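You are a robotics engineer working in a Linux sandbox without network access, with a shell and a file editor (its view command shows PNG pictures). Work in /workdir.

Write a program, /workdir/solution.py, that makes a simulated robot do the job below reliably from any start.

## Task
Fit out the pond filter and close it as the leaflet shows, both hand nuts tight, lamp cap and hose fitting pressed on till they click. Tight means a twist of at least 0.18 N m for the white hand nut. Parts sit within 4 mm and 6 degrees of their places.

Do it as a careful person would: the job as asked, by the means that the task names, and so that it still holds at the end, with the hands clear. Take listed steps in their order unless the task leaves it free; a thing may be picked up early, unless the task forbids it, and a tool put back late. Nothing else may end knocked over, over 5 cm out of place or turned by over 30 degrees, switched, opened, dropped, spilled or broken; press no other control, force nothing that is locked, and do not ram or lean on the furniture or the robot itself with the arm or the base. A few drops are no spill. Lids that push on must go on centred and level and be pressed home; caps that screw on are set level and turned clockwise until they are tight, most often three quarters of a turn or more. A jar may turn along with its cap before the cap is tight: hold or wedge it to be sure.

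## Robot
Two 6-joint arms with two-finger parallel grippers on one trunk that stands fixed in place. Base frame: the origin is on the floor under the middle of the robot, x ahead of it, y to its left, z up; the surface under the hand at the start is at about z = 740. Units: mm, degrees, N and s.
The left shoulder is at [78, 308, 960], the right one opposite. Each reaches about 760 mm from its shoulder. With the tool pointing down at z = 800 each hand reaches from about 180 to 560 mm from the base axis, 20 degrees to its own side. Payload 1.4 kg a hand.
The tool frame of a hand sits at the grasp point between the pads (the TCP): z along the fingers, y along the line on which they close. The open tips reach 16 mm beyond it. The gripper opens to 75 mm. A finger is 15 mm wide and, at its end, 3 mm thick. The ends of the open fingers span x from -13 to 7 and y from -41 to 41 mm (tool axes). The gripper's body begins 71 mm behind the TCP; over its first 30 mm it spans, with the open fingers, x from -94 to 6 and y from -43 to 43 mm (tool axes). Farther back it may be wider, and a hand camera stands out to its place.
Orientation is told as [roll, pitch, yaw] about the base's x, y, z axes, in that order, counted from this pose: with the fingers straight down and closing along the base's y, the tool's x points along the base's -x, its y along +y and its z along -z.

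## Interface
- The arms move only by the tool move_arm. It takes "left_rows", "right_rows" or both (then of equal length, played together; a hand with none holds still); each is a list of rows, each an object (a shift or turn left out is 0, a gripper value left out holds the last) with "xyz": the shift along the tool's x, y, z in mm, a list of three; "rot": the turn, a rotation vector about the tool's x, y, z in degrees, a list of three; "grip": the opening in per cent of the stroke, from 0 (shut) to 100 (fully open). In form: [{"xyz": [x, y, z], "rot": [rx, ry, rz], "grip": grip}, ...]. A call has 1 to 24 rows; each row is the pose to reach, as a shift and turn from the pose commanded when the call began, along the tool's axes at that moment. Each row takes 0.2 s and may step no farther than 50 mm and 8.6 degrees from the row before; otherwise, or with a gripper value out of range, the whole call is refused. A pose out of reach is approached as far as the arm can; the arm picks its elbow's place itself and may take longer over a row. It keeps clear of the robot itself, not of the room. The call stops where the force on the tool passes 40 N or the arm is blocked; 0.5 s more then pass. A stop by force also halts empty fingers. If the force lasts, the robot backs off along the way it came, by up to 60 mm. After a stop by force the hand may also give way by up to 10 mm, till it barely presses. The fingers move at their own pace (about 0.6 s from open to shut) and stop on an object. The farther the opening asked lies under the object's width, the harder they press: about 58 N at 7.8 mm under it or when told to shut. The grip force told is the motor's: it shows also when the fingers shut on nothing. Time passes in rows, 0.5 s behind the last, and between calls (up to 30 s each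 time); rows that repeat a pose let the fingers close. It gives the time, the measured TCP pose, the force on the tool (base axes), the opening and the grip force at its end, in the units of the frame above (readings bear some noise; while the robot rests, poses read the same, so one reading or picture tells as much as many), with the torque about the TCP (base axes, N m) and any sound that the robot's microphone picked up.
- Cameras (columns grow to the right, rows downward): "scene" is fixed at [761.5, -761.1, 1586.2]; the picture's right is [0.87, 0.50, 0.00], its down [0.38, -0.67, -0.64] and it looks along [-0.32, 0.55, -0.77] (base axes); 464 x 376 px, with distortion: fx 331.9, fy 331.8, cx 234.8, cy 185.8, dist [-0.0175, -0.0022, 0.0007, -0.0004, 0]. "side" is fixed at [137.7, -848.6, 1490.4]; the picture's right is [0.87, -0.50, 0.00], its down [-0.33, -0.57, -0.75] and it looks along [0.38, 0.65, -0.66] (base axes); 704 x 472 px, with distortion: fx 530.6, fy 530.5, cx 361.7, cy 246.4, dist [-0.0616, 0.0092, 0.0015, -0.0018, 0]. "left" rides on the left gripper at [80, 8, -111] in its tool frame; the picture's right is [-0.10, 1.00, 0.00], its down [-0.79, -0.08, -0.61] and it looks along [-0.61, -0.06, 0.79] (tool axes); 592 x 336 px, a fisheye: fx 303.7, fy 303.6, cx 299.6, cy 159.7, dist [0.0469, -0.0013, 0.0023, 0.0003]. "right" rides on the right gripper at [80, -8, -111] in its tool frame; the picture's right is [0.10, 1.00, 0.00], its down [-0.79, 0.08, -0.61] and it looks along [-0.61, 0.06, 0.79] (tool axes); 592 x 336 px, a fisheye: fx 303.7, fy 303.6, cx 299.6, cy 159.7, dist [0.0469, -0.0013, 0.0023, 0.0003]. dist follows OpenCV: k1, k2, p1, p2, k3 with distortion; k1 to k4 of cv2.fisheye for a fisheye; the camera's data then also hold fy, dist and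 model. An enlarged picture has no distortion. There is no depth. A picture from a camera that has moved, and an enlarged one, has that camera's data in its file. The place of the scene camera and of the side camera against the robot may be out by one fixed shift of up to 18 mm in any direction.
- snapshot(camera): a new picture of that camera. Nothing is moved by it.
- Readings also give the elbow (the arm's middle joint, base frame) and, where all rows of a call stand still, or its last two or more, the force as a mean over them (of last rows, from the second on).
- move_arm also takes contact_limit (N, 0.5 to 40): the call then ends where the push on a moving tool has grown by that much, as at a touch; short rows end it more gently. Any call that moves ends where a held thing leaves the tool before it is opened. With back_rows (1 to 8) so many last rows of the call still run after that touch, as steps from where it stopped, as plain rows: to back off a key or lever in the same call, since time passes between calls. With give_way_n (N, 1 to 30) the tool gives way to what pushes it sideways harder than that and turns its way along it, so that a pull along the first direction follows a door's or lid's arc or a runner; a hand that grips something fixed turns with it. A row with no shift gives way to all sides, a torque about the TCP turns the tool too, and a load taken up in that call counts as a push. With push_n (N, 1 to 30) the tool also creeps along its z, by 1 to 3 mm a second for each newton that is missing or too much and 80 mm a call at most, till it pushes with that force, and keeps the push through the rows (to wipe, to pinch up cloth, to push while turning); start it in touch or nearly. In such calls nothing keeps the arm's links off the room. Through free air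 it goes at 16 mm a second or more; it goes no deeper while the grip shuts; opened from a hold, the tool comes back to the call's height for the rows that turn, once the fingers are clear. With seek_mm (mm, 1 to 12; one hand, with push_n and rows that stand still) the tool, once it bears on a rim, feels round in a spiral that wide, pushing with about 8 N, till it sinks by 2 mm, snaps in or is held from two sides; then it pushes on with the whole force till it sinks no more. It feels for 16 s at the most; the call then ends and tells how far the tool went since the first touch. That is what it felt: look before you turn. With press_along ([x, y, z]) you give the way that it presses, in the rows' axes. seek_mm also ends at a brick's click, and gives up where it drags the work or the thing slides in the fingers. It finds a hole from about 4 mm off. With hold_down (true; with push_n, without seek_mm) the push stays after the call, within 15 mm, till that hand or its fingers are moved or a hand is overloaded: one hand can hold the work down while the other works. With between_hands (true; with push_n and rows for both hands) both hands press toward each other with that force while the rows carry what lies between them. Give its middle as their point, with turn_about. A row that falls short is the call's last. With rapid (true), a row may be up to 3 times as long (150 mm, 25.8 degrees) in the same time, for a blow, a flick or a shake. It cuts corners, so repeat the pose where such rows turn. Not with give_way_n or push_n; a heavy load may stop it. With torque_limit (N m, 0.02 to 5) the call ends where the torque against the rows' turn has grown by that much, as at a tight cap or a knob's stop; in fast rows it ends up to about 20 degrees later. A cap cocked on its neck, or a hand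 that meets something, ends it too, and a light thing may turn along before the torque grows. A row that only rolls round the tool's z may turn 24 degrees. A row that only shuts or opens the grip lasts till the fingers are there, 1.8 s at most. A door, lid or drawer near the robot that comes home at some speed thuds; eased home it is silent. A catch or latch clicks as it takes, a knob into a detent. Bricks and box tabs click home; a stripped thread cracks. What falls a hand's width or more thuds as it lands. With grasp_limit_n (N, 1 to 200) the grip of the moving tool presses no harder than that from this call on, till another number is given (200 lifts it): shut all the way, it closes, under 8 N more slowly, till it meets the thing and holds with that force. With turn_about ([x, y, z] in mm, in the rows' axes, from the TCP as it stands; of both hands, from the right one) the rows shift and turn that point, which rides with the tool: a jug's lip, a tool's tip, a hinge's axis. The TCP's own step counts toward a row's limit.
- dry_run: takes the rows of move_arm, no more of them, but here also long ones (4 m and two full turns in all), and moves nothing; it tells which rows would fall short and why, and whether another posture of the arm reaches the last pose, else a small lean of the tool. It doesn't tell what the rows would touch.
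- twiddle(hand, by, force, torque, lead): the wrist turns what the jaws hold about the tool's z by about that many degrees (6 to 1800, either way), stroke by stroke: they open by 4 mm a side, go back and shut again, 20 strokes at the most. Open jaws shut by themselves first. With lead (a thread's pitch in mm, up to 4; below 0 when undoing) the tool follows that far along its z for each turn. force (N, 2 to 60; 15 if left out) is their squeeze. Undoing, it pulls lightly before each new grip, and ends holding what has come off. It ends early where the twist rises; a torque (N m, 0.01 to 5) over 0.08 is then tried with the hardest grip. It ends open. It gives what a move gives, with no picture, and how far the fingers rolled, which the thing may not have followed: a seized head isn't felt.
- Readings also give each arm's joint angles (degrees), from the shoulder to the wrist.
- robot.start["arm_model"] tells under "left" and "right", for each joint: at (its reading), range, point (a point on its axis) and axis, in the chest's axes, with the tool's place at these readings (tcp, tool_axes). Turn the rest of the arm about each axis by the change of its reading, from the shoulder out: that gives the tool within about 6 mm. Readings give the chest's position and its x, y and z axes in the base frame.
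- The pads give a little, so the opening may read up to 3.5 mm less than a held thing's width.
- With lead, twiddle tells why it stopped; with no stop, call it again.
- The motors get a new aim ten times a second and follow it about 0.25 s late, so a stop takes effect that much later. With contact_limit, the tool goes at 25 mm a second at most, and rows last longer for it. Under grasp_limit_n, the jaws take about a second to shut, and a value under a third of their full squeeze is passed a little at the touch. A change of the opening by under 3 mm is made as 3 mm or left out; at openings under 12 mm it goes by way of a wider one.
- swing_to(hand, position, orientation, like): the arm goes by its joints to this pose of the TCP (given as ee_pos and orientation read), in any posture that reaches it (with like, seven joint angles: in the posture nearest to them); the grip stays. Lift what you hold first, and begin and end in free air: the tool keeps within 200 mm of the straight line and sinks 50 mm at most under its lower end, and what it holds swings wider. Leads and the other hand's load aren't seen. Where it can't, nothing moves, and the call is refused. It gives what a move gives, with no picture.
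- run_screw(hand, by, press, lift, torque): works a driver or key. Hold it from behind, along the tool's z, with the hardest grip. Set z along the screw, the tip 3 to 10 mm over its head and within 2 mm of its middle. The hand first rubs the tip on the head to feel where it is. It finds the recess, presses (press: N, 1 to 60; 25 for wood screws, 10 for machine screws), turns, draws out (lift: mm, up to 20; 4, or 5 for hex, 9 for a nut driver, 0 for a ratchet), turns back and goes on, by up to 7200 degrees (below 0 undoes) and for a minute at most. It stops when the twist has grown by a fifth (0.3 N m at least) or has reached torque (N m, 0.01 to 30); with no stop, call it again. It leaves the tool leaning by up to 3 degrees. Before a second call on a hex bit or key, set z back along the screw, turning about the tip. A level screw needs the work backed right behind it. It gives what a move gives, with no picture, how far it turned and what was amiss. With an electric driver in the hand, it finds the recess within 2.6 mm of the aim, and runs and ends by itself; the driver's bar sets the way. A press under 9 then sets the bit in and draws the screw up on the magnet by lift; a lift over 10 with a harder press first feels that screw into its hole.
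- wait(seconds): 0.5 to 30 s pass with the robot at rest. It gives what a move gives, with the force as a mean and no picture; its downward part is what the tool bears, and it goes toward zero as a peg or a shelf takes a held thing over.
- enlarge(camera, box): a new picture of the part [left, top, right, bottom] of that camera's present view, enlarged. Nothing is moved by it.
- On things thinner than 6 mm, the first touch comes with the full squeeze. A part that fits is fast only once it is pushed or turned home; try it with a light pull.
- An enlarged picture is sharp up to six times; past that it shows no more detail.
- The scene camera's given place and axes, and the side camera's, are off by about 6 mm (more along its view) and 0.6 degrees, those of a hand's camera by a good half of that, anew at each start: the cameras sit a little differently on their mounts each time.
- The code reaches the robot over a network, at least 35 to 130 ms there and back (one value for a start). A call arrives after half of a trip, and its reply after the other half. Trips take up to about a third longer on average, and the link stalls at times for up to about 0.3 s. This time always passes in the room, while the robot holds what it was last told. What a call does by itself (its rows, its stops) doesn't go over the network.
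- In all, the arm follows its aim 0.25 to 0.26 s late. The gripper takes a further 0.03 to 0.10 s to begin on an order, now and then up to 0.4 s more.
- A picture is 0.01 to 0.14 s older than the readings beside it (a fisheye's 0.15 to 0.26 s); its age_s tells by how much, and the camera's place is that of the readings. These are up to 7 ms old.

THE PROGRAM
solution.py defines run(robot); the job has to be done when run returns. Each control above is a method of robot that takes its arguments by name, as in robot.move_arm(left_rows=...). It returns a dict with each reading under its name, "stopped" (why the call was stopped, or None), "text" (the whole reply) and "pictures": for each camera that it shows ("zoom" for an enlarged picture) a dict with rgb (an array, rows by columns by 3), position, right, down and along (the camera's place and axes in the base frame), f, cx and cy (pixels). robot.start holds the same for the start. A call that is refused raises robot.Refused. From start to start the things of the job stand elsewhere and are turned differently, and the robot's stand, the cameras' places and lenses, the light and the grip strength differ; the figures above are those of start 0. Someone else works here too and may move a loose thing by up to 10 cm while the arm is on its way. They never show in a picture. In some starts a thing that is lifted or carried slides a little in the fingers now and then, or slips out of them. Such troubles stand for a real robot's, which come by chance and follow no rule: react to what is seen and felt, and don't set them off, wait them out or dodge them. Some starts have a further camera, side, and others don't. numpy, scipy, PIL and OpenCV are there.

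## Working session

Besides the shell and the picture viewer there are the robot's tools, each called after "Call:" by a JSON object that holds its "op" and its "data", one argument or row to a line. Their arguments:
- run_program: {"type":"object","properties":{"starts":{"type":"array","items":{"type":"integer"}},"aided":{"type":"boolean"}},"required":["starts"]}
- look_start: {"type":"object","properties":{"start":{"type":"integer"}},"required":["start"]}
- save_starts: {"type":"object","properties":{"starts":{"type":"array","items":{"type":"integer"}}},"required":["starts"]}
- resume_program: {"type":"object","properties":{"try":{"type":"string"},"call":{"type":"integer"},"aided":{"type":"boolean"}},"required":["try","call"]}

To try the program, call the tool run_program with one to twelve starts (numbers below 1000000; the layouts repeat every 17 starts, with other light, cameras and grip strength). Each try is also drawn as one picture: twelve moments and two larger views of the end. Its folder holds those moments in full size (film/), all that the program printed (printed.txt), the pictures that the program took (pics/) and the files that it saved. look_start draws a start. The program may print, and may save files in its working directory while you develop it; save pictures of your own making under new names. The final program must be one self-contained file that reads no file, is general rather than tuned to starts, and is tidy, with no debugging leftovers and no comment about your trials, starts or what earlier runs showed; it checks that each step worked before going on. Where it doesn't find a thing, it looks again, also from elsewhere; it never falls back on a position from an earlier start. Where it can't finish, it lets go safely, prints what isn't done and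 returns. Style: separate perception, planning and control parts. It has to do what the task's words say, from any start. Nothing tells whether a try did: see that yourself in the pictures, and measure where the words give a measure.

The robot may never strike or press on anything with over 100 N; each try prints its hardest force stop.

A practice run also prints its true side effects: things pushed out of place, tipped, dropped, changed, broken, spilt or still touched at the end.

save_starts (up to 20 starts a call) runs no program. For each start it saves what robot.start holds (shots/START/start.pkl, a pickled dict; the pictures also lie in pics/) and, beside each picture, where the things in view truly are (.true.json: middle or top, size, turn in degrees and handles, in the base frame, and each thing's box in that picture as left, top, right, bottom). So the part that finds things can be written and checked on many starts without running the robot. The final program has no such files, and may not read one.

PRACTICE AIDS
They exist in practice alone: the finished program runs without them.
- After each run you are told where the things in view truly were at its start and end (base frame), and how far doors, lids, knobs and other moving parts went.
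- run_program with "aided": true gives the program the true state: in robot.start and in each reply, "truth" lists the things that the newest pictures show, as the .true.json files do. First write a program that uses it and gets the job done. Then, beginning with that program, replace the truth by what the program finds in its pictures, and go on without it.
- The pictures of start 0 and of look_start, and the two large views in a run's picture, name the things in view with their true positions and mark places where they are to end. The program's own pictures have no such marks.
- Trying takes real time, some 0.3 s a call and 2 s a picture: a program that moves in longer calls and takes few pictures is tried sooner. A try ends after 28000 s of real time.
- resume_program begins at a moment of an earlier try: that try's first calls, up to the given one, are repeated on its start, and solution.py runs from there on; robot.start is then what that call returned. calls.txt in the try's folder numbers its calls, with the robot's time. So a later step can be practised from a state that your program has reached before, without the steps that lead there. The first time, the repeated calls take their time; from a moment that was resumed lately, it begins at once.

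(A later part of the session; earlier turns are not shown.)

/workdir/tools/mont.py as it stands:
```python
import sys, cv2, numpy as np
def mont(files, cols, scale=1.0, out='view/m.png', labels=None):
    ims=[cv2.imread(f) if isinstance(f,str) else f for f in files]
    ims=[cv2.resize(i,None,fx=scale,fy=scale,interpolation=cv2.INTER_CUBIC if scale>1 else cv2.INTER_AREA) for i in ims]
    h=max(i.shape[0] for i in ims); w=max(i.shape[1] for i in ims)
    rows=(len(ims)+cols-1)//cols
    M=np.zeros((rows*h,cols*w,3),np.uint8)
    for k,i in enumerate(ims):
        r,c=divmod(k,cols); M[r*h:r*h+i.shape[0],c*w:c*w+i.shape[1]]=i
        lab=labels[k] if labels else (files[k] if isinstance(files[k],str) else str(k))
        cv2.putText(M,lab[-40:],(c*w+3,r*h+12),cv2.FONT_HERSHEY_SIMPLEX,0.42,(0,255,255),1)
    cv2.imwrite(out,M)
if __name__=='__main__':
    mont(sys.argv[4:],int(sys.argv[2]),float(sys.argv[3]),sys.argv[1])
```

Call:
{"op": "run_program", "data": {
  "starts": [110,111,112,113,114,115,116,117,121,124],
  "aided": false
}}

```text
start 110: the program ran to its end; ended at 2408 s after 1218 calls; force stops 0; side effects: none; picture: runs/045_start110/film.png
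truly, at the start (base frame, mm): filter tank middle [523.0, 46.0, 804.0], turned 93.0 degrees; yellow divider middle [305.0, 106.0, 792.0], turned -23.0 degrees; white divider middle [345.0, 89.0, 792.0], turned -23.0 degrees; grey standpipe middle [362.0, 379.0, 784.0], turned -32.0 degrees; orange cartridge middle [446.0, 320.0, 786.0], turned -163.0 degrees; purple cartridge middle [364.0, 258.0, 786.0], turned 41.0 degrees; blue filter pad middle [549.0, 368.0, 787.0], turned 173.0 degrees; red filter pad middle [305.0, 435.0, 787.0], turned -86.0 degrees; green filter pad middle [612.0, 245.0, 787.0], turned -98.0 degrees; black filter brush middle [424.0, 464.0, 786.0], turned -51.0 degrees; black filter brush middle [623.0, 369.0, 786.0], turned -175.0 degrees; black filter brush middle [687.0, 426.0, 786.0], turned 156.0 degrees; green filter lid middle [401.0, -300.0, 755.0], turned 2.0 degrees; ultraviolet lamp middle [282.0, -4.0, 801.0], turned -113.0 degrees; white hand nut middle [469.0, -159.0, 749.0], turned 16.0 degrees; white hand nut middle [619.0, -419.0, 749.0], turned -166.0 degrees
truly, at the end (base frame, mm): filter tank middle [522.0, 46.0, 804.0], turned 92.0 degrees; yellow divider middle [526.0, -18.0, 792.0], turned -87.0 degrees; white divider middle [520.0, 87.0, 792.0], turned 92.0 degrees; grey standpipe middle [519.0, 129.0, 792.0], turned -89.0 degrees; orange cartridge middle [564.0, 132.0, 794.0], turned -161.0 degrees; purple cartridge middle [473.0, 128.0, 794.0], turned 58.0 degrees; blue filter pad middle [525.0, 0.0, 795.0], turned 92.0 degrees; red filter pad middle [523.0, 35.0, 795.0], turned -88.0 degrees; green filter pad middle [521.0, 67.0, 795.0], turned -88.0 degrees; black filter brush middle [481.0, -51.0,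 794.0], turned 178.0 degrees; black filter brush middle [527.0, -49.0, 794.0], turned 172.0 degrees; black filter brush middle [571.0, -48.0, 794.0], turned 142.0 degrees; green filter lid middle [523.0, 46.0, 863.0], turned 92.0 degrees; ultraviolet lamp middle [519.0, 130.0, 826.0], turned -58.0 degrees; white hand nut middle [528.0, -96.0, 862.0], turned -167.0 degrees; white hand nut middle [516.0, 188.0, 862.0], turned -78.0 degrees
Setback with the brush 1: the arm does not get there.
Setback with the hose fitting: the hose fitting is not where it was.
The filter is fitted out and closed: both nuts are tight, and cap and fitting have clicked.

start 111: the program ran to its end; ended at 2289 s after 1175 calls; force stops 0; side effects: none; picture: runs/045_start111/film.png
truly, at the start (base frame, mm): filter tank middle [494.0, 55.0, 804.0], turned -100.0 degrees; yellow divider middle [227.0, 111.0, 792.0], turned -6.0 degrees; white divider middle [271.0, 106.0, 792.0], turned -6.0 degrees; grey standpipe middle [471.0, 393.0, 784.0], turned -131.0 degrees; orange cartridge middle [349.0, 177.0, 786.0], turned -101.0 degrees; purple cartridge middle [394.0, 294.0, 786.0], turned 29.0 degrees; blue filter pad middle [542.0, 288.0, 787.0], turned -75.0 degrees; red filter pad middle [262.0, 507.0, 787.0], turned -78.0 degrees; green filter pad middle [570.0, 449.0, 787.0], turned -32.0 degrees; black filter brush middle [256.0, 262.0, 786.0], turned 140.0 degrees; black filter brush middle [249.0, 433.0, 786.0], turned -17.0 degrees; black filter brush middle [385.0, 502.0, 786.0], turned -177.0 degrees; green filter lid middle [405.0, -214.0, 755.0], turned 1.0 degrees; ultraviolet lamp middle [235.0, -1.0, 801.0], turned -96.0 degrees; white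 hand nut middle [538.0, -422.0, 749.0], turned -64.0 degrees; white hand nut middle [398.0, -391.0, 749.0], turned 80.0 degrees
truly, at the end (base frame, mm): filter tank middle [494.0, 55.0, 804.0], turned -100.0 degrees; yellow divider middle [505.0, 118.0, 792.0], turned 80.0 degrees; white divider middle [487.0, 15.0, 792.0], turned 80.0 degrees; grey standpipe middle [480.0, -28.0, 792.0], turned 176.0 degrees; orange cartridge middle [435.0, -21.0, 794.0], turned -79.0 degrees; purple cartridge middle [524.0, -35.0, 794.0], turned 3.0 degrees; blue filter pad middle [501.0, 100.0, 795.0], turned -100.0 degrees; red filter pad middle [496.0, 67.0, 795.0], turned -100.0 degrees; green filter pad middle [490.0, 34.0, 795.0], turned -100.0 degrees; black filter brush middle [555.0, 141.0, 794.0], turned 178.0 degrees; black filter brush middle [466.0, 156.0, 794.0], turned -56.0 degrees; black filter brush middle [511.0, 149.0, 794.0], turned 145.0 degrees; green filter lid middle [495.0, 56.0, 863.0], turned -100.0 degrees; ultraviolet lamp middle [481.0, -26.0, 826.0], turned -159.0 degrees; white hand nut middle [470.0, -85.0, 862.0], turned -53.0 degrees; white hand nut middle [519.0, 195.0, 862.0], turned -180.0 degrees
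Setback with the hose fitting: the hose fitting is not where it was.
The filter is fitted out and closed: both nuts are tight, and cap and fitting have clicked.

start 112: the program ran to its end; ended at 2305 s after 1142 calls; force stops 0; side effects: none; picture: runs/045_start112/film.png
truly, at the start (base frame, mm): filter tank middle [410.0, -86.0, 804.0], turned -91.0 degrees; yellow divider middle [236.0, -8.0, 792.0], turned -3.0 degrees; white divider middle [280.0, -10.0, 792.0], turned -3.0 degrees; grey standpipe middle [595.0, 189.0, 784.0], turned 157.0 degrees; orange cartridge middle [206.0, 366.0, 786.0], turned 56.0 degrees; purple cartridge middle [415.0, 375.0, 786.0], turned 169.0 degrees; blue filter pad middle [541.0, 327.0, 787.0], turned 48.0 degrees; red filter pad middle [561.0, 45.0, 787.0], turned -171.0 degrees; green filter pad middle [479.0, 192.0, 787.0], turned -106.0 degrees; black filter brush middle [575.0, -184.0, 786.0], turned -165.0 degrees; black filter brush middle [336.0, 259.0, 786.0], turned -172.0 degrees; black filter brush middle [308.0, 167.0, 786.0], turned 174.0 degrees; green filter lid middle [435.0, -363.0, 755.0], turned 2.0 degrees; ultraviolet lamp middle [250.0, -119.0, 801.0], turned -93.0 degrees; white hand nut middle [309.0, -590.0, 749.0], turned -2.0 degrees; white hand nut middle [288.0, -532.0, 749.0], turned 115.0 degrees
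truly, at the end (base frame, mm): filter tank middle [410.0, -85.0, 804.0], turned -91.0 degrees; yellow divider middle [412.0, -21.0, 792.0], turned -91.0 degrees; white divider middle [410.0, -126.0, 792.0], turned -91.0 degrees; grey standpipe middle [408.0, -169.0, 792.0], turned 93.0 degrees; orange cartridge middle [363.0, -169.0, 794.0], turned 23.0 degrees; purple cartridge middle [453.0, -170.0, 794.0], turned 61.0 degrees; blue filter pad middle [410.0, -41.0, 795.0], turned 89.0 degrees; red filter pad middle [410.0, -73.0, 795.0], turned 89.0 degrees; green filter pad middle [411.0, -106.0, 795.0], turned 89.0 degrees; black filter brush middle [367.0, 10.0, 794.0], turned 177.0 degrees; black filter brush middle [457.0, 9.0, 794.0], turned -160.0 degrees; black filter brush middle [411.0, 9.0, 794.0], turned 126.0 degrees; green filter lid middle [411.0, -85.0, 863.0], turned -91.0 degrees; ultraviolet lamp middle [409.0, -169.0, 826.0], turned -1.0 degrees; white hand nut middle [407.0, -227.0, 862.0], turned 42.0 degrees; white hand nut middle [413.0, 57.0, 862.0], turned -172.0 degrees
The filter is fitted out and closed: both nuts are tight, and cap and fitting have clicked.

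start 113: the program ran to its end; ended at 2391 s after 1199 calls; force stops 0; side effects: none; picture: runs/045_start113/film.png
truly, at the start (base frame, mm): filter tank middle [402.0, 72.0, 804.0], turned -93.0 degrees; yellow divider middle [224.0, 50.0, 792.0], turned 3.0 degrees; white divider middle [268.0, 52.0, 792.0], turned 3.0 degrees; grey standpipe middle [238.0, 248.0, 784.0], turned -97.0 degrees; orange cartridge middle [477.0, 503.0, 786.0], turned -152.0 degrees; purple cartridge middle [617.0, 489.0, 786.0], turned -88.0 degrees; blue filter pad middle [470.0, 385.0, 787.0], turned -76.0 degrees; red filter pad middle [560.0, 89.0, 787.0], turned -164.0 degrees; green filter pad middle [375.0, 285.0, 787.0], turned -97.0 degrees; black filter brush middle [668.0, 331.0, 786.0], turned 179.0 degrees; black filter brush middle [230.0, 411.0, 786.0], turned 173.0 degrees; black filter brush middle [327.0, 524.0, 786.0], turned -171.0 degrees; green filter lid middle [388.0, -199.0, 755.0], turned 3.0 degrees; ultraviolet lamp middle [250.0, -58.0, 801.0], turned -87.0 degrees; white hand nut middle [499.0, -467.0, 749.0], turned 154.0 degrees; white hand nut middle [385.0, -360.0, 749.0], turned -128.0 degrees
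truly, at the end (base frame, mm): filter tank middle [403.0, 71.0, 804.0], turned -93.0 degrees; yellow divider middle [406.0, 135.0, 792.0], turned 87.0 degrees; white divider middle [401.0, 30.0, 792.0], turned 87.0 degrees; grey standpipe middle [399.0, -13.0, 792.0], turned 155.0 degrees; orange cartridge middle [354.0, -11.0, 794.0], turned 159.0 degrees; purple cartridge middle [445.0, -14.0, 794.0], turned -106.0 degrees; blue filter pad middle [404.0, 117.0, 795.0], turned -93.0 degrees; red filter pad middle [403.0, 83.0, 795.0], turned -93.0 degrees; green filter pad middle [403.0, 49.0, 795.0], turned -93.0 degrees; black filter brush middle [363.0, 168.0, 794.0], turned 174.0 degrees; black filter brush middle [452.0, 164.0, 794.0], turned 138.0 degrees; black filter brush middle [407.0, 166.0, 794.0], turned 80.0 degrees; green filter lid middle [402.0, 71.0, 863.0], turned -93.0 degrees; ultraviolet lamp middle [399.0, -13.0, 826.0], turned 12.0 degrees; white hand nut middle [397.0, -71.0, 862.0], turned -150.0 degrees; white hand nut middle [410.0, 213.0, 862.0], turned -86.0 degrees
Setback with the lamp cap: the lamp cap is not where it was.
Setback with the lamp cap: the lamp cap can't be seen in the hand.
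The filter is fitted out and closed: both nuts are tight, and cap and fitting have clicked.

start 114: the program ran to its end; ended at 2247 s after 1104 calls; force stops 0; side effects: none; picture: runs/045_start114/film.png
truly, at the start (base frame, mm): filter tank middle [454.0, 83.0, 804.0], turned -88.0 degrees; yellow divider middle [255.0, 87.0, 792.0], turned 17.0 degrees; white divider middle [297.0, 100.0, 792.0], turned 17.0 degrees; grey standpipe middle [366.0, 632.0, 784.0], turned -160.0 degrees; orange cartridge middle [503.0, 309.0, 786.0], turned 138.0 degrees; purple cartridge middle [435.0, 483.0, 786.0], turned -92.0 degrees; blue filter pad middle [592.0, 511.0, 787.0], turned -33.0 degrees; red filter pad middle [304.0, 318.0, 787.0], turned 57.0 degrees; green filter pad middle [619.0, 159.0, 787.0], turned -10.0 degrees; black filter brush middle [617.0, 321.0, 786.0], turned -99.0 degrees; black filter brush middle [268.0, 423.0, 786.0], turned -105.0 degrees; black filter brush middle [302.0, 525.0, 786.0], turned -109.0 degrees; green filter lid middle [453.0, -192.0, 755.0], turned -6.0 degrees; ultraviolet lamp middle [308.0, -12.0, 801.0], turned -73.0 degrees; white hand nut middle [216.0, -320.0, 749.0], turned 74.0 degrees; white hand nut middle [475.0, -404.0, 749.0], turned -115.0 degrees
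truly, at the end (base frame, mm): filter tank middle [453.0, 82.0, 804.0], turned -88.0 degrees; yellow divider middle [451.0, 147.0, 792.0], turned 92.0 degrees; white divider middle [455.0, 42.0, 792.0], turned 92.0 degrees; grey standpipe middle [456.0, -2.0, 792.0], turned 81.0 degrees; purple cartridge middle [501.0, 0.0, 794.0], turned -135.0 degrees; blue filter pad middle [452.0, 127.0, 795.0], turned -89.0 degrees; red filter pad middle [452.0, 95.0, 795.0], turned 92.0 degrees; green filter pad middle [454.0, 62.0, 795.0], turned -88.0 degrees; black filter brush middle [405.0, 176.0, 794.0], turned -97.0 degrees; black filter brush middle [495.0, 179.0, 794.0], turned -134.0 degrees; black filter brush middle [450.0, 177.0, 794.0], turned -154.0 degrees; green filter lid middle [453.0, 83.0, 863.0], turned -88.0 degrees; ultraviolet lamp middle [456.0, -1.0, 826.0], turned -58.0 degrees; white hand nut middle [458.0, -60.0, 862.0], turned -126.0 degrees; white hand nut middle [449.0, 224.0, 862.0], turned -86.0 degrees; purple lamp cap middle [455.0, 0.0, 869.0], turned -160.0 degrees
The filter is fitted out and closed: both nuts are tight, and cap and fitting have clicked.

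start 115: the program ran to its end; ended at 2270 s after 1151 calls; force stops 0; side effects: none; picture: runs/045_start115/film.png
truly, at the start (base frame, mm): filter tank middle [487.0, -30.0, 804.0], turned -87.0 degrees; yellow divider middle [285.0, 5.0, 792.0], turned 0.0 degrees; white divider middle [329.0, 5.0, 792.0], turned 0.0 degrees; grey standpipe middle [302.0, 179.0, 784.0], turned -14.0 degrees; orange cartridge middle [473.0, 482.0, 786.0], turned -127.0 degrees; purple cartridge middle [399.0, 181.0, 786.0], turned -66.0 degrees; blue filter pad middle [618.0, -5.0, 787.0], turned 169.0 degrees; red filter pad middle [647.0, 277.0, 787.0], turned -163.0 degrees; green filter pad middle [485.0, 263.0, 787.0], turned -165.0 degrees; black filter brush middle [570.0, 221.0, 786.0], turned -109.0 degrees; black filter brush middle [514.0, 413.0, 786.0], turned 75.0 degrees; black filter brush middle [360.0, 416.0, 786.0], turned 88.0 degrees; green filter lid middle [442.0, -310.0, 755.0], turned 1.0 degrees; ultraviolet lamp middle [306.0, -105.0, 801.0], turned -90.0 degrees; white hand nut middle [362.0, -460.0, 749.0], turned -104.0 degrees; white hand nut middle [684.0, -475.0, 749.0], turned -124.0 degrees
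truly, at the end (base frame, mm): filter tank middle [486.0, -30.0, 804.0], turned -87.0 degrees; yellow divider middle [482.0, 34.0, 792.0], turned 93.0 degrees; white divider middle [489.0, -71.0, 792.0], turned -87.0 degrees; grey standpipe middle [491.0, -114.0, 792.0], turned -86.0 degrees; orange cartridge middle [446.0, -116.0, 794.0], turned 175.0 degrees; purple cartridge middle [536.0, -112.0, 794.0], turned -124.0 degrees; blue filter pad middle [483.0, 15.0, 795.0], turned 93.0 degrees; red filter pad middle [485.0, -18.0, 795.0], turned 93.0 degrees; green filter pad middle [487.0, -52.0, 795.0], turned -87.0 degrees; black filter brush middle [436.0, 63.0, 794.0], turned 62.0 degrees; black filter brush middle [526.0, 68.0, 794.0], turned 75.0 degrees; green filter lid middle [486.0, -30.0, 863.0], turned -87.0 degrees; ultraviolet lamp middle [490.0, -114.0, 826.0], turned -72.0 degrees; white hand nut middle [479.0, 112.0, 862.0], turned -33.0 degrees; white hand nut middle [493.0, -172.0, 862.0], turned -122.0 degrees; purple lamp cap middle [490.0, -114.0, 869.0], turned 121.0 degrees
Setback with the hose fitting: the hose fitting is not where it was.
The filter is fitted out and closed: both nuts are tight, and cap and fitting have clicked.

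start 116: the program ran to its end; ended at 2694 s after 1341 calls; force stops 0; side effects: none; picture: runs/045_start116/film.png
truly, at the start (base frame, mm): filter tank middle [399.0, 6.0, 804.0], turned -89.0 degrees; yellow divider middle [224.0, 59.0, 792.0], turned -8.0 degrees; white divider middle [268.0, 52.0, 792.0], turned -8.0 degrees; grey standpipe middle [328.0, 349.0, 784.0], turned 57.0 degrees; orange cartridge middle [360.0, 243.0, 786.0], turned -51.0 degrees; purple cartridge middle [236.0, 241.0, 786.0], turned 91.0 degrees; blue filter pad middle [494.0, 290.0, 787.0], turned -119.0 degrees; red filter pad middle [548.0, 44.0, 787.0], turned 166.0 degrees; green filter pad middle [419.0, 432.0, 787.0], turned 17.0 degrees; black filter brush middle [497.0, 489.0, 786.0], turned -101.0 degrees; black filter brush middle [339.0, 420.0, 786.0], turned 162.0 degrees; black filter brush middle [605.0, 418.0, 786.0], turned 165.0 degrees; green filter lid middle [363.0, -308.0, 755.0], turned 1.0 degrees; ultraviolet lamp middle [229.0, -53.0, 801.0], turned -98.0 degrees; white hand nut middle [264.0, -531.0, 749.0], turned -108.0 degrees; white hand nut middle [482.0, -539.0, 749.0], turned -159.0 degrees
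truly, at the end (base frame, mm): filter tank middle [399.0, 6.0, 804.0], turned -89.0 degrees; yellow divider middle [399.0, 71.0, 792.0], turned 91.0 degrees; white divider middle [400.0, -35.0, 792.0], turned -89.0 degrees; grey standpipe middle [401.0, -78.0, 792.0], turned -16.0 degrees; orange cartridge middle [356.0, -78.0, 794.0], turned -50.0 degrees; purple cartridge middle [446.0, -77.0, 794.0], turned 32.0 degrees; blue filter pad middle [400.0, 51.0, 795.0], turned -89.0 degrees; red filter pad middle [400.0, 19.0, 795.0], turned 91.0 degrees; green filter pad middle [401.0, -14.0, 795.0], turned -89.0 degrees; black filter brush middle [443.0, 102.0, 794.0], turned 140.0 degrees; black filter brush middle [398.0, 102.0, 794.0], turned 57.0 degrees; black filter brush middle [353.0, 101.0, 794.0], turned 153.0 degrees; green filter lid middle [399.0, 7.0, 863.0], turned -89.0 degrees; ultraviolet lamp middle [401.0, -76.0, 826.0], turned -14.0 degrees; white hand nut middle [401.0, -136.0, 862.0], turned -35.0 degrees; white hand nut middle [397.0, 148.0, 862.0], turned -80.0 degrees
Setback with the hose fitting: the hose fitting is not where it was.
Setback with the hose fitting: the hose fitting is not where it was.
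Setback with the hose fitting: the hose fitting is not where it was.
Setback with the hose fitting: the hose fitting is not where it was.
Setback with the hose fitting: the hose fitting is not where it was.
Setback with the hose fitting: the hose fitting is not where it was.
Setback with the hose fitting: the hose fitting is not where it was.
Setback with the hose fitting: the hose fitting is not where it was.
Setback with the hose fitting: the hose fitting is not where it was.
Setback with the hose fitting: the hose fitting is not where it was.
Setback with the hose fitting: the hose fitting is not where it was.
Setback with the hose fitting: the hose fitting is not where it was.
Setback with the hose fitting: the hose fitting is not where it was.
Setback with the hose fitting: the hose fitting is not where it was.
Setback with the hose fitting: the hose fitting is not where it was.
Setback with the hose fitting: the hose fitting is not where it was.
Stopped: the hose fitting could not be put in its place. Not done: hose fitting, lamp cap.

start 117: the program ran to its end; ended at 2450 s after 1199 calls; force stops 0; side effects: none; picture: runs/045_start117/film.png
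truly, at the start (base frame, mm): filter tank middle [414.0, -80.0, 804.0], turned -91.0 degrees; yellow divider middle [227.0, -40.0, 792.0], turned -4.0 degrees; white divider middle [271.0, -43.0, 792.0], turned -4.0 degrees; grey standpipe middle [325.0, 127.0, 784.0], turned 135.0 degrees; orange cartridge middle [497.0, 307.0, 786.0], turned -169.0 degrees; purple cartridge middle [343.0, 373.0, 786.0], turned -56.0 degrees; blue filter pad middle [322.0, 205.0, 787.0], turned 96.0 degrees; red filter pad middle [450.0, 105.0, 787.0], turned -90.0 degrees; green filter pad middle [435.0, 151.0, 787.0], turned 93.0 degrees; black filter brush middle [645.0, 333.0, 786.0], turned 58.0 degrees; black filter brush middle [251.0, 88.0, 786.0], turned 129.0 degrees; black filter brush middle [214.0, 311.0, 786.0], turned 145.0 degrees; green filter lid middle [331.0, -366.0, 755.0], turned -8.0 degrees; ultraviolet lamp middle [240.0, -151.0, 801.0], turned -94.0 degrees; white hand nut middle [543.0, -177.0, 749.0], turned -18.0 degrees; white hand nut middle [340.0, -566.0, 749.0], turned -71.0 degrees
truly, at the end (base frame, mm): filter tank middle [413.0, -80.0, 804.0], turned -91.0 degrees; yellow divider middle [414.0, -17.0, 792.0], turned -91.0 degrees; white divider middle [413.0, -121.0, 792.0], turned -91.0 degrees; grey standpipe middle [411.0, -164.0, 792.0], turned 136.0 degrees; orange cartridge middle [366.0, -163.0, 794.0], turned 70.0 degrees; purple cartridge middle [457.0, -166.0, 794.0], turned -176.0 degrees; blue filter pad middle [414.0, -35.0, 795.0], turned 89.0 degrees; red filter pad middle [414.0, -68.0, 795.0], turned -91.0 degrees; green filter pad middle [414.0, -101.0, 795.0], turned 89.0 degrees; black filter brush middle [415.0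, 14.0, 794.0], turned 73.0 degrees; black filter brush middle [371.0, 16.0, 794.0], turned 174.0 degrees; black filter brush middle [461.0, 14.0, 794.0], turned -170.0 degrees; green filter lid middle [413.0, -80.0, 863.0], turned -91.0 degrees; ultraviolet lamp middle [411.0, -164.0, 826.0], turned -2.0 degrees; white hand nut middle [416.0, 62.0, 862.0], turned -82.0 degrees; white hand nut middle [410.0, -222.0, 862.0], turned 9.0 degrees
Setback with the brush 1: the brush 1 is not where it was.
Setback with the brush 1: the brush 1 is not where it was.
Setback with the brush 1: the brush 1 is not where it was.
Setback with the hose fitting: the hose fitting has not stayed in its place.
The filter is fitted out and closed: both nuts are tight, and cap and fitting have clicked.

start 121: the program ran to its end; ended at 3226 s after 1655 calls; force stops 0; side effects: none; picture: runs/045_start121/film.png
truly, at the start (base frame, mm): filter tank middle [533.0, 47.0, 804.0], turned 79.0 degrees; yellow divider middle [337.0, 151.0, 792.0], turned -14.0 degrees; white divider middle [380.0, 140.0, 792.0], turned -14.0 degrees; grey standpipe middle [339.0, 487.0, 784.0], turned 161.0 degrees; orange cartridge middle [264.0, 446.0, 786.0], turned 39.0 degrees; purple cartridge middle [350.0, 361.0, 786.0], turned -18.0 degrees; blue filter pad middle [727.0, 326.0, 787.0], turned -79.0 degrees; red filter pad middle [471.0, 269.0, 787.0], turned -85.0 degrees; green filter pad middle [500.0, 341.0, 787.0], turned -99.0 degrees; black filter brush middle [489.0, 428.0, 786.0], turned 120.0 degrees; black filter brush middle [619.0, 482.0, 786.0], turned 98.0 degrees; black filter brush middle [444.0, 515.0, 786.0], turned -38.0 degrees; green filter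 lid middle [446.0, -220.0, 755.0], turned 1.0 degrees; ultraviolet lamp middle [330.0, 39.0, 801.0], turned -104.0 degrees; white hand nut middle [401.0, -378.0, 749.0], turned -71.0 degrees; white hand nut middle [257.0, -421.0, 749.0], turned 68.0 degrees
truly, at the end (base frame, mm): filter tank middle [534.0, 46.0, 804.0], turned 80.0 degrees; yellow divider middle [524.0, -17.0, 792.0], turned -100.0 degrees; white divider middle [541.0, 86.0, 792.0], turned 80.0 degrees; grey standpipe middle [549.0, 128.0, 792.0], turned 120.0 degrees; orange cartridge middle [594.0, 121.0, 794.0], turned -47.0 degrees; purple cartridge middle [504.0, 137.0, 794.0], turned -46.0 degrees; blue filter pad middle [527.0, 2.0, 795.0], turned -100.0 degrees; red filter pad middle [533.0, 34.0, 795.0], turned -100.0 degrees; green filter pad middle [538.0, 66.0, 795.0], turned -100.0 degrees; black filter brush middle [473.0, -40.0, 794.0], turned 93.0 degrees; black filter brush middle [518.0, -48.0, 794.0], turned 56.0 degrees; black filter brush middle [562.0, -56.0, 794.0], turned -93.0 degrees; green filter lid middle [534.0, 46.0, 863.0], turned 80.0 degrees; ultraviolet lamp middle [549.0, 129.0, 826.0], turned 122.0 degrees; white hand nut middle [509.0, -94.0, 862.0], turned -43.0 degrees; white hand nut middle [559.0, 186.0, 862.0], turned 179.0 degrees
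Setback with the red pad: the red pad does not go home.
Setback in tightening the nut 1: the fingers don't get to the nut 1.
Setback in tightening the nut 1: the fingers don't get to the nut 1.
Setback in tightening the nut 2: the fingers don't get to the nut 2.
Setback with the lamp: stopped in row 5 (left hand): the held thing left the tool; the commanded pose is now the measured one.
Setback with the hose fitting: the hose fitting can't be put down as it is held.
Setback with the lamp cap: the lamp cap is not where it was.
The filter is fitted out and closed: both nuts are tight, and cap and fitting have clicked.

start 124: the program ran to its end; ended at 2162 s after 1066 calls; force stops 0; side effects: none; picture: runs/045_start124/film.png
truly, at the start (base frame, mm): filter tank middle [420.0, 50.0, 804.0], turned -90.0 degrees; yellow divider middle [233.0, 17.0, 792.0], turned -9.0 degrees; white divider middle [277.0, 10.0, 792.0], turned -9.0 degrees; grey standpipe middle [343.0, 283.0, 784.0], turned -109.0 degrees; orange cartridge middle [526.0, 537.0, 786.0], turned -107.0 degrees; purple cartridge middle [235.0, 265.0, 786.0], turned -137.0 degrees; blue filter pad middle [499.0, 343.0, 787.0], turned -59.0 degrees; red filter pad middle [561.0, 123.0, 787.0], turned -168.0 degrees; green filter pad middle [405.0, 513.0, 787.0], turned -88.0 degrees; black filter brush middle [609.0, 432.0, 786.0], turned -51.0 degrees; black filter brush middle [236.0, 390.0, 786.0], turned 140.0 degrees; black filter brush middle [390.0, 384.0, 786.0], turned -164.0 degrees; green filter lid middle [410.0, -222.0, 755.0], turned 0.0 degrees; ultraviolet lamp middle [237.0, -95.0, 801.0], turned -99.0 degrees; white hand nut middle [392.0, -347.0,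 749.0], turned -115.0 degrees; white hand nut middle [637.0, -291.0, 749.0], turned -148.0 degrees
truly, at the end (base frame, mm): filter tank middle [421.0, 50.0, 804.0], turned -90.0 degrees; yellow divider middle [421.0, 114.0, 792.0], turned 90.0 degrees; white divider middle [421.0, 9.0, 792.0], turned 90.0 degrees; grey standpipe middle [420.0, -35.0, 792.0], turned 175.0 degrees; orange cartridge middle [375.0, -34.0, 794.0], turned -138.0 degrees; purple cartridge middle [466.0, -34.0, 794.0], turned 147.0 degrees; blue filter pad middle [419.0, 95.0, 795.0], turned -90.0 degrees; red filter pad middle [422.0, 62.0, 795.0], turned -90.0 degrees; green filter pad middle [421.0, 29.0, 795.0], turned -90.0 degrees; black filter brush middle [376.0, 144.0, 794.0], turned -67.0 degrees; black filter brush middle [420.0, 145.0, 794.0], turned 18.0 degrees; black filter brush middle [466.0, 145.0, 794.0], turned 90.0 degrees; green filter lid middle [420.0, 51.0, 863.0], turned -90.0 degrees; ultraviolet lamp middle [421.0, -33.0, 826.0], turned 91.0 degrees; white hand nut middle [421.0, -92.0, 862.0], turned -170.0 degrees; white hand nut middle [420.0, 192.0, 862.0], turned -130.0 degrees
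The filter is fitted out and closed: both nuts are tight, and cap and fitting have clicked.
```

```bash
cd /workdir; cmp solution.py backups/final_c13a.py && echo same; ls runs | tail -12; ls runs/045_start116; ls runs/045_start116/pics | wc -l; ls runs/045_start116/film; for f in exp/t73.py exp/t74.py exp/t75.py exp/t77.py exp/t78.py; do echo "== $f"; head -c 1500 $f; done
```

```text
same
043_start107
044_start107
045_start110
045_start111
045_start112
045_start113
045_start114
045_start115
045_start116
045_start117
045_start121
045_start124
calls.txt
film
film.png
pics
printed.txt
solution.py
732
00_0s.png
01_79s.png
02_131s.png
03_266s.png
04_411s.png
05_634s.png
06_882s.png
07_1089s.png
08_1345s.png
09_1847s.png
10_2277s.png
11_2694s.png
== exp/t73.py
import numpy as np
# end truths of batch 040: tank x, y, yaw; then each part's x, y, z (and yaw for flat parts)
E={
100:((414,-80,-91),dict(yd=(414,-16,792,-91),wd=(414,-121,792,-91),sp=(412,-165,792),oc=(367,-164,794),pc=(458,-165,794),bp=(414,-35,795,89),rp=(414,-69,795,-91),gp=(414,-101,795,89),b=[(415,15,794),(370,16,794),(460,14,794)],lid=(413,-80,863,-91),lamp=(412,-163,826),n=[(411,-222,862),(416,62,862)])),
101:((466,-63,-93),dict(yd=(469,1,792,-93),wd=(464,-104,792,-93),sp=(461,-146,792),oc=(417,-144,794),pc=(507,-150,794),bp=(468,-18,795,-93),rp=(467,-51,795,-93),gp=(466,-84,795,-93),b=[(426,35,794),(472,31,794),(517,30,794)],lid=(467,-63,863,-93),lamp=(462,-147,826),n=[(474,79,862),(458,-205,862)])),
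102:((516,-55,-107),dict(yd=(536,6,792,72),wd=(504,-94,792,-107),sp=(490,-135,792),oc=(447,-121,794),pc=(534,-148,794),bp=(530,-12,795,73),rp=(519,-44,795,-107),gp=(510,-76,795,-107),b=[(544,36,794),(501,50,794),(588,23,794)],lid=(517,-54,863,-107),lamp=(492,-135,826),n=[(473,-190,862),(558,81,862)])),
103:((472,-8,-81),dict(yd=(462,55,792,99),wd=(478,-49,792,-81),sp=(486,-91,792),oc=(441,-99,794),pc=(530,-84,794),bp=(463,36,795,-81),rp=(470,4,795,-81),gp=(476,-29,795,-81),b=[(501,93,794),(411,79,794),(456,86,794)],lid=(471,-7,863,-81),lamp=(486,-90,826),n=[(495,-148,862),(448,132,862)])),
104:((532,48,79),dict(yd=(520,-15,792,-101),wd=(541,88,792,79),sp=(549,130,792),oc=(593,121,794),pc=(504,139,794),bp=(524,4,795,-101),rp=(529,36,795,-101),gp=(536,69,795,-101),b=[(55== exp/t74.py
import sys,glob,cv2,json,numpy as np; sys.path[:0]=['tools']
from mont import mont
def pics(s): return sorted(glob.glob(f'runs/040_start{s}/pics/*_zoom.png'),key=lambda f:int(f.split('/')[-1].split('_')[0]))
def nearest(s,point,lo=0,hi=1e9,maxd=330,minz=0):
    out=[]
    for f in pics(s):
        n=int(f.split('/')[-1].split('_')[0])
        if not lo<=n<=hi: continue
        j=json.load(open(f[:-4]+'.json')); j=j.get('camera',j) if isinstance(j.get('camera'),dict) else j
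        d=np.subtract(point,j['position']); l=np.array([d@j['right'],d@j['down'],d@j['along']])
        if l[2]<30 or np.linalg.norm(d)>maxd or j['position'][2]<minz: continue
        u=l[:2]/l[2]*j['f']+(j['cx'],j['cy'])
        if 70<u.min() and u.max()<520: out.append((n,f,u,j['f']/l[2]))
    return out
def crop(e,mm=60,size=260):
    n,f,u,k=e; im=cv2.imread(f); h=mm*k
    M=np.array([[-size/(2*h),0,size/2+u[0]*size/(2*h)],[0,-size/(2*h),size/2+u[1]*size/(2*h)]])
    return cv2.warpAffine(im,M,(size,size),flags=cv2.INTER_CUBIC)
T={100:(414,-80,-91),101:(466,-63,-93),102:(516,-55,-107),103:(472,-8,-81),104:(532,48,79),105:(421,44,-99),106:(459,36,-86),107:(420,50,-91),108:(481,-53,-91),109:(409,46,-87)}
def world(s,x,y,z):
    a=np.radians(T[s][2]); return np.array([T[s][0]+x*np.cos(a)-y*np.sin(a),T[s][1]+x*np.sin(a)+y*np.cos(a),z])
if __name__=='__main__':
    ims,lab=[],[]
    for s in T:
        for e in nearest(s,world(s,-95,0,875))[-2:]: ims.append(crop(e)); lab.append(f'{s} {e[0]}')
    mont(ims,5,== exp/t75.py
import sys; sys.path[:0]=['exp','tools']
from t74 import *
s=int(sys.argv[1]); x=float(sys.argv[2])
E=nearest(s,world(s,x,0,865),int(sys.argv[3]),int(sys.argv[4]),200); print([e[0] for e in E]); E=E[::max(1,-(-len(E)//48))]
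mont([crop(e,30,170) for e in E],8,1,'view/m.png',[str(e[0]) for e in E])
== exp/t77.py
import sys; sys.path[:0]=['exp','tools']
from t74 import *
s,lo,hi=map(int,sys.argv[1:4]); F=[f for f in pics(s) if lo<=int(f.split('/')[-1].split('_')[0])<=hi]
F=F[::max(1,-(-len(F)//35))]
mont([cv2.resize(cv2.imread(f)[::-1,::-1],(200,200),interpolation=cv2.INTER_AREA) for f in F],7,1,sys.argv[4] if len(sys.argv)>4 else 'view/m.png',[f.split('/')[-1][:-9] for f in F])
== exp/t78.py
import sys; sys.path[:0]=['exp','tools']
from t74 import *
s,lo,hi=map(int,sys.argv[1:4]); F=[f for f in pics(s) if lo<=int(f.split('/')[-1].split('_')[0])<=hi]
mont([cv2.resize(cv2.imread(f)[::-1,::-1],(340,340),interpolation=cv2.INTER_AREA) for f in F],4,1,sys.argv[4],[f.split('/')[-1][:-9] for f in F])
```

View /workdir/runs/045_start116/film.png

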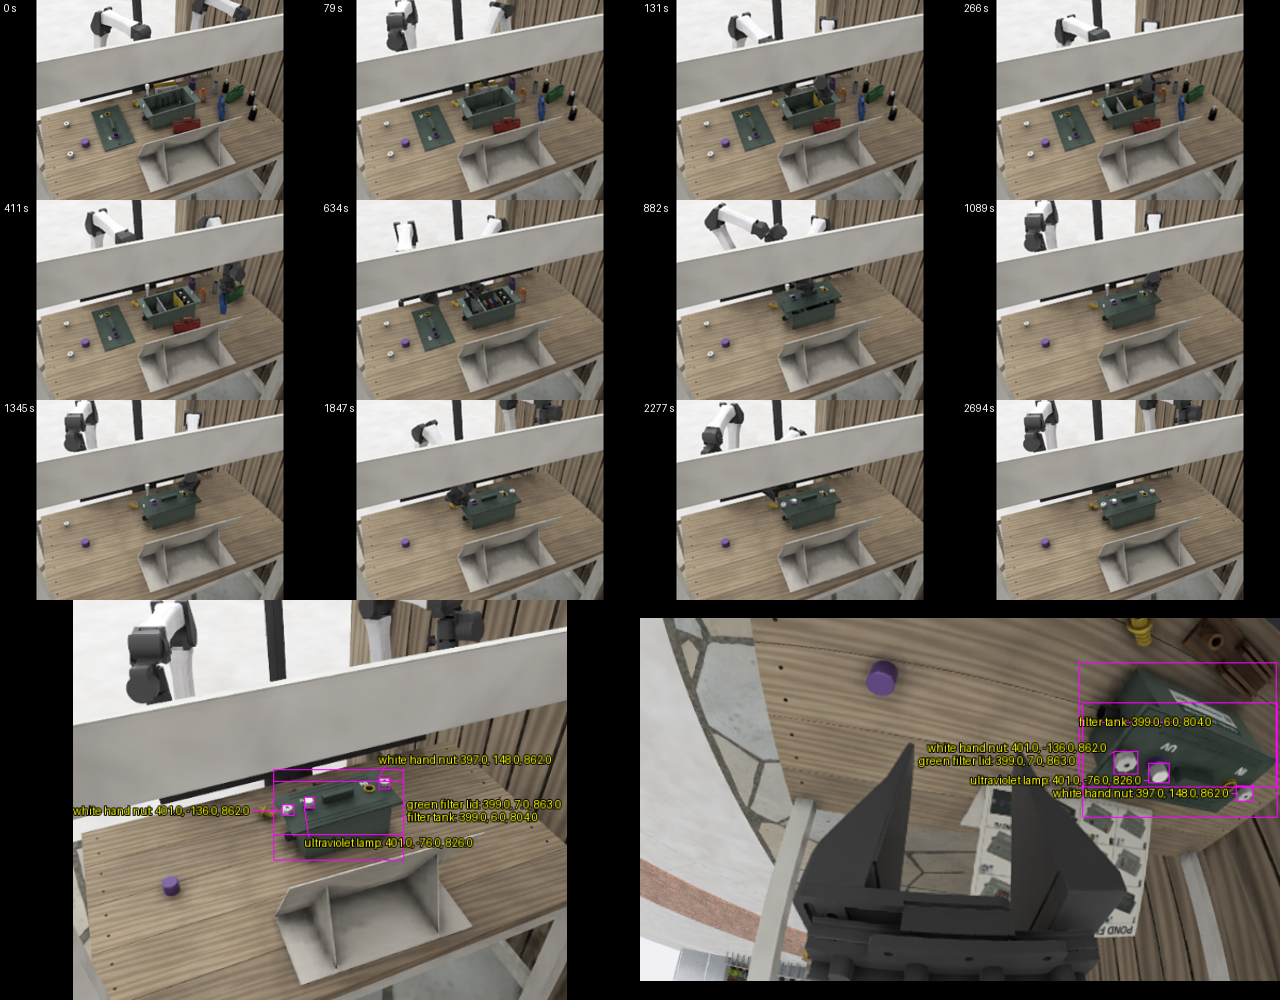

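```bash
cd /workdir; tail -n 130 runs/045_start116/calls.txt | cut -c1-170; grep -n "not where it was" -B32 -A25 solution.py
```

```text
1212 2402.4 s move_arm
1213 2403.4 s move_arm
1214 2405.0 s move_arm
1215 2405.0 s enlarge
1216 2405.2 s enlarge
1217 2407.1 s move_arm
1218 2407.2 s enlarge
1219 2409.1 s move_arm
1220 2411.2 s move_arm
1221 2411.3 s enlarge
1222 2413.7 s move_arm
1223 2418.5 s move_arm
1224 2418.5 s enlarge
1225 2421.9 s move_arm
1226 2422.0 s enlarge
1227 2433.7 s move_arm
1228 2435.3 s move_arm
1229 2435.3 s enlarge
1230 2435.5 s enlarge
1231 2437.4 s move_arm
1232 2437.4 s enlarge
1233 2439.4 s move_arm
1234 2441.6 s move_arm
1235 2441.7 s enlarge
1236 2444.1 s move_arm
1237 2448.7 s move_arm
1238 2448.8 s enlarge
1239 2452.2 s move_arm
1240 2452.2 s enlarge
1241 2462.8 s move_arm
1242 2463.9 s move_arm
1243 2465.7 s move_arm
1244 2465.7 s enlarge
1245 2465.9 s enlarge
1246 2467.8 s move_arm
1247 2467.8 s enlarge
1248 2470.6 s move_arm
1249 2470.6 s enlarge
1250 2473.1 s move_arm
1251 2477.7 s move_arm
1252 2477.7 s enlarge
1253 2481.2 s move_arm
1254 2481.3 s enlarge
1255 2494.4 s move_arm
1256 2495.4 s move_arm
1257 2497.0 s move_arm
1258 2497.0 s enlarge
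1259 2497.2 s enlarge
1260 2499.1 s move_arm
1261 2499.2 s enlarge
1262 2501.1 s move_arm
1263 2502.7 s move_arm
1264 2504.9 s move_arm
1265 2505.0 s enlarge
1266 2507.4 s move_arm
1267 2512.1 s move_arm
1268 2512.1 s enlarge
1269 2515.6 s move_arm
1270 2515.7 s enlarge
1271 2528.2 s move_arm
1272 2529.9 s move_arm
1273 2530.0 s enlarge
1274 2530.2 s enlarge
1275 2532.2 s move_arm
1276 2532.2 s enlarge
1277 2535.0 s move_arm
1278 2535.0 s enlarge
1279 2537.5 s move_arm
1280 2542.2 s move_arm
1281 2542.3 s enlarge
1282 2545.8 s move_arm
1283 2545.8 s enlarge
1284 2557.5 s move_arm
1285 2559.1 s move_arm
1286 2559.2 s enlarge
1287 2559.3 s enlarge
1288 2561.2 s move_arm
1289 2561.2 s enlarge
1290 2563.8 s move_arm
1291 2563.8 s enlarge
1292 2566.3 s move_arm
1293 2571.0 s move_arm
1294 2571.0 s enlarge
1295 2574.5 s move_arm
1296 2574.5 s enlarge
1297 2586.3 s move_arm
1298 2587.9 s move_arm
1299 2588.0 s enlarge
1300 2588.1 s enlarge
1301 2590.1 s move_arm
1302 2590.1 s enlarge
1303 2592.9 s move_arm
1304 2592.9 s enlarge
1305 2595.4 s move_arm
1306 2600.2 s move_arm
1307 2600.6 s enlarge
1308 2604.0 s move_arm
1309 2604.1 s enlarge
1310 2619.0 s move_arm
1311 2620.6 s move_arm
1312 2620.7 s enlarge
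1313 2620.8 s enlarge
1314 2622.8 s move_arm
1315 2622.8 s enlarge
1316 2625.3 s move_arm
1317 2625.5 s enlarge
1318 2628.0 s move_arm
1319 2632.8 s move_arm
1320 2632.8 s enlarge
1321 2636.2 s move_arm
1322 2636.3 s enlarge
1323 2647.9 s move_arm
1324 2648.8 s move_arm
1325 2650.6 s move_arm
1326 2650.7 s enlarge
1327 2650.8 s enlarge
1328 2652.9 s move_arm
1329 2652.9 s enlarge
1330 2654.9 s move_arm
1331 2657.3 s move_arm
1332 2657.4 s enlarge
1333 2659.9 s move_arm
1334 2664.5 s move_arm
1335 2664.6 s enlarge
1336 2668.0 s move_arm
1337 2668.1 s enlarge
1338 2685.1 s move_arm
1339 2686.1 s move_arm
1340 2691.7 s move_arm
1341 2693.9 s move_arm
1906-            "hose fitting": Station(lid, pose((INLET_X, 0, 0.2)), 28, ((12, 0.5, 0.5),), 42, 7, True),
1907-            "lamp cap": Station(lid, pose((OUTLET_X, 0, 5)), 38, ((23.4, 1.5, 1.5), (11, 0.5, 0.5)), 16, 7, True)}
1908-
1909-
1910-def spare_stations(things, name):
1911-    """Where a hand can leave a part to take it anew: in the rack, across the open tank, or on the closed lid."""
1912-    if not things[name].part.stands:
1913-        return [Station(things["rack"], pose(IN_RACK[name]), 45, ((22, 0.6, 3),), 3, 2)]
1914-    if name == "lid":
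1915-        yaws = np.arange(0, 360, 15) * DEG
1916-        return [Station(things["tank"], upright(Z * RIM, yaw), 34) for yaw in yaws if abs(np.sin(yaw)) > 0.7]
1917-    if name == "hose fitting":
1918-        return [Station(things["lid"], pose((x, y, 5)), 35, care=0.7) for x in (-118, -62, 52, 118) for y in both(35)]
1919-    return []
1920-
1921-
1922-# ======================================================================================
1923-# Control: one arm
1924-# ======================================================================================
1925-
1926-HOVER = 6.0
1927-STIFFNESS = np.array([80, 80, 80, 10, 10, 10]) * 1000.0
1928-
1929-
1930-class Trouble(Exception):
1931-    """A step has not worked."""
1932-
1933-
1934-class Moved(Trouble):
1935-    """A thing is not where the map has it."""
1936-
1937-    def __init__(self, thing):
1938:        super().__init__(f"the {thing.name} is not where it was")
1939-        self.thing = thing
1940-
1941-
1942-class Unseen(Trouble):
1943-    """A thing does not sit in the fingers as the map has it."""
1944-
1945-    def __init__(self, thing):
1946-        super().__init__(f"the {thing.name} can't be seen in the hand")
1947-
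1948-
1949-def persist(action, *arguments):
1950-    """Tries up to three times."""
1951-    for _ in range(2):
1952-        with contextlib.suppress(Trouble):
1953-            return action(*arguments)
1954-    return action(*arguments)
1955-
1956-
1957-class Drag:
1958-    """Learns how far each joint trails its command: backward, forward, with gravity's load, and with a payload."""
1959-
1960-    def __init__(self, chain):
1961-        self.chain = chain
1962-        self.values = np.r_[np.r_[-0.5, -0.25, -0.8, -1.15, -1.15, -0.9, 0.5, -0.2, 0.5, 1.1, 1.15, 0.9] * DEG,
1963-                            np.r_[0, 1.2, 0.5, 1.1, 1.1, 0] * DEG, 0]
```

```bash
cd /workdir; sed -i 's/runs\/040_start/runs\/{RUN}_start/; s/^from mont import mont/from mont import mont\nimport os; RUN=os.environ.get("RUN","045")/' exp/t74.py; ls runs/045_start116/pics | grep png | sort -n | tail -70 | tr '\n' ' '; ls src; wc -l src/*
```

```text
1245_zoom.png 1248_zoom.png 1251_zoom.png 1253_zoom.png 1256_zoom.png 1257_zoom.png 1259_zoom.png 1261_zoom.png 1264_zoom.png 1266_zoom.png 1269_zoom.png 1270_zoom.png 1272_zoom.png 1274_zoom.png 1277_zoom.png 1279_zoom.png 1284_zoom.png 1285_zoom.png 1287_zoom.png 1290_zoom.png 1293_zoom.png 1295_zoom.png 1298_zoom.png 1299_zoom.png 1301_zoom.png 1304_zoom.png 1307_zoom.png 1309_zoom.png 1313_zoom.png 1314_zoom.png 1316_zoom.png 1318_zoom.png 1321_zoom.png 1323_zoom.png 1327_zoom.png 1328_zoom.png 1330_zoom.png 1334_zoom.png 1337_zoom.png 1339_zoom.png 1343_zoom.png 1344_zoom.png 1346_zoom.png 1348_zoom.png 1351_zoom.png 1353_zoom.png 1356_zoom.png 1357_zoom.png 1359_zoom.png 1361_zoom.png 1364_zoom.png 1366_zoom.png 1369_zoom.png 1370_zoom.png 1372_zoom.png 1374_zoom.png 1377_zoom.png 1379_zoom.png 1382_zoom.png 1383_zoom.png 1385_zoom.png 1387_zoom.png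 1390_zoom.png 1392_zoom.png 1396_zoom.png 1397_zoom.png 1399_zoom.png 1402_zoom.png 1406_zoom.png 1408_zoom.png a_head.py
a_kinematics.py
b_solids.py
c_robot.py
c_things.py
d_vision.py
e_filter.py
f_map.py
g_search.py
h_plan.py
h_tasks.py
i_arm.py
j_rig.py
k_handling.py
k_screwing.py
l_job.py
   102 src/a_head.py
    98 src/a_kinematics.py
   156 src/b_solids.py
    65 src/c_robot.py
   178 src/c_things.py
   294 src/d_vision.py
   150 src/e_filter.py
   176 src/f_map.py
   247 src/g_search.py
   420 src/h_plan.py
    40 src/h_tasks.py
   253 src/i_arm.py
    79 src/j_rig.py
   285 src/k_handling.py
    81 src/k_screwing.py
   189 src/l_job.py
  2813 total
```

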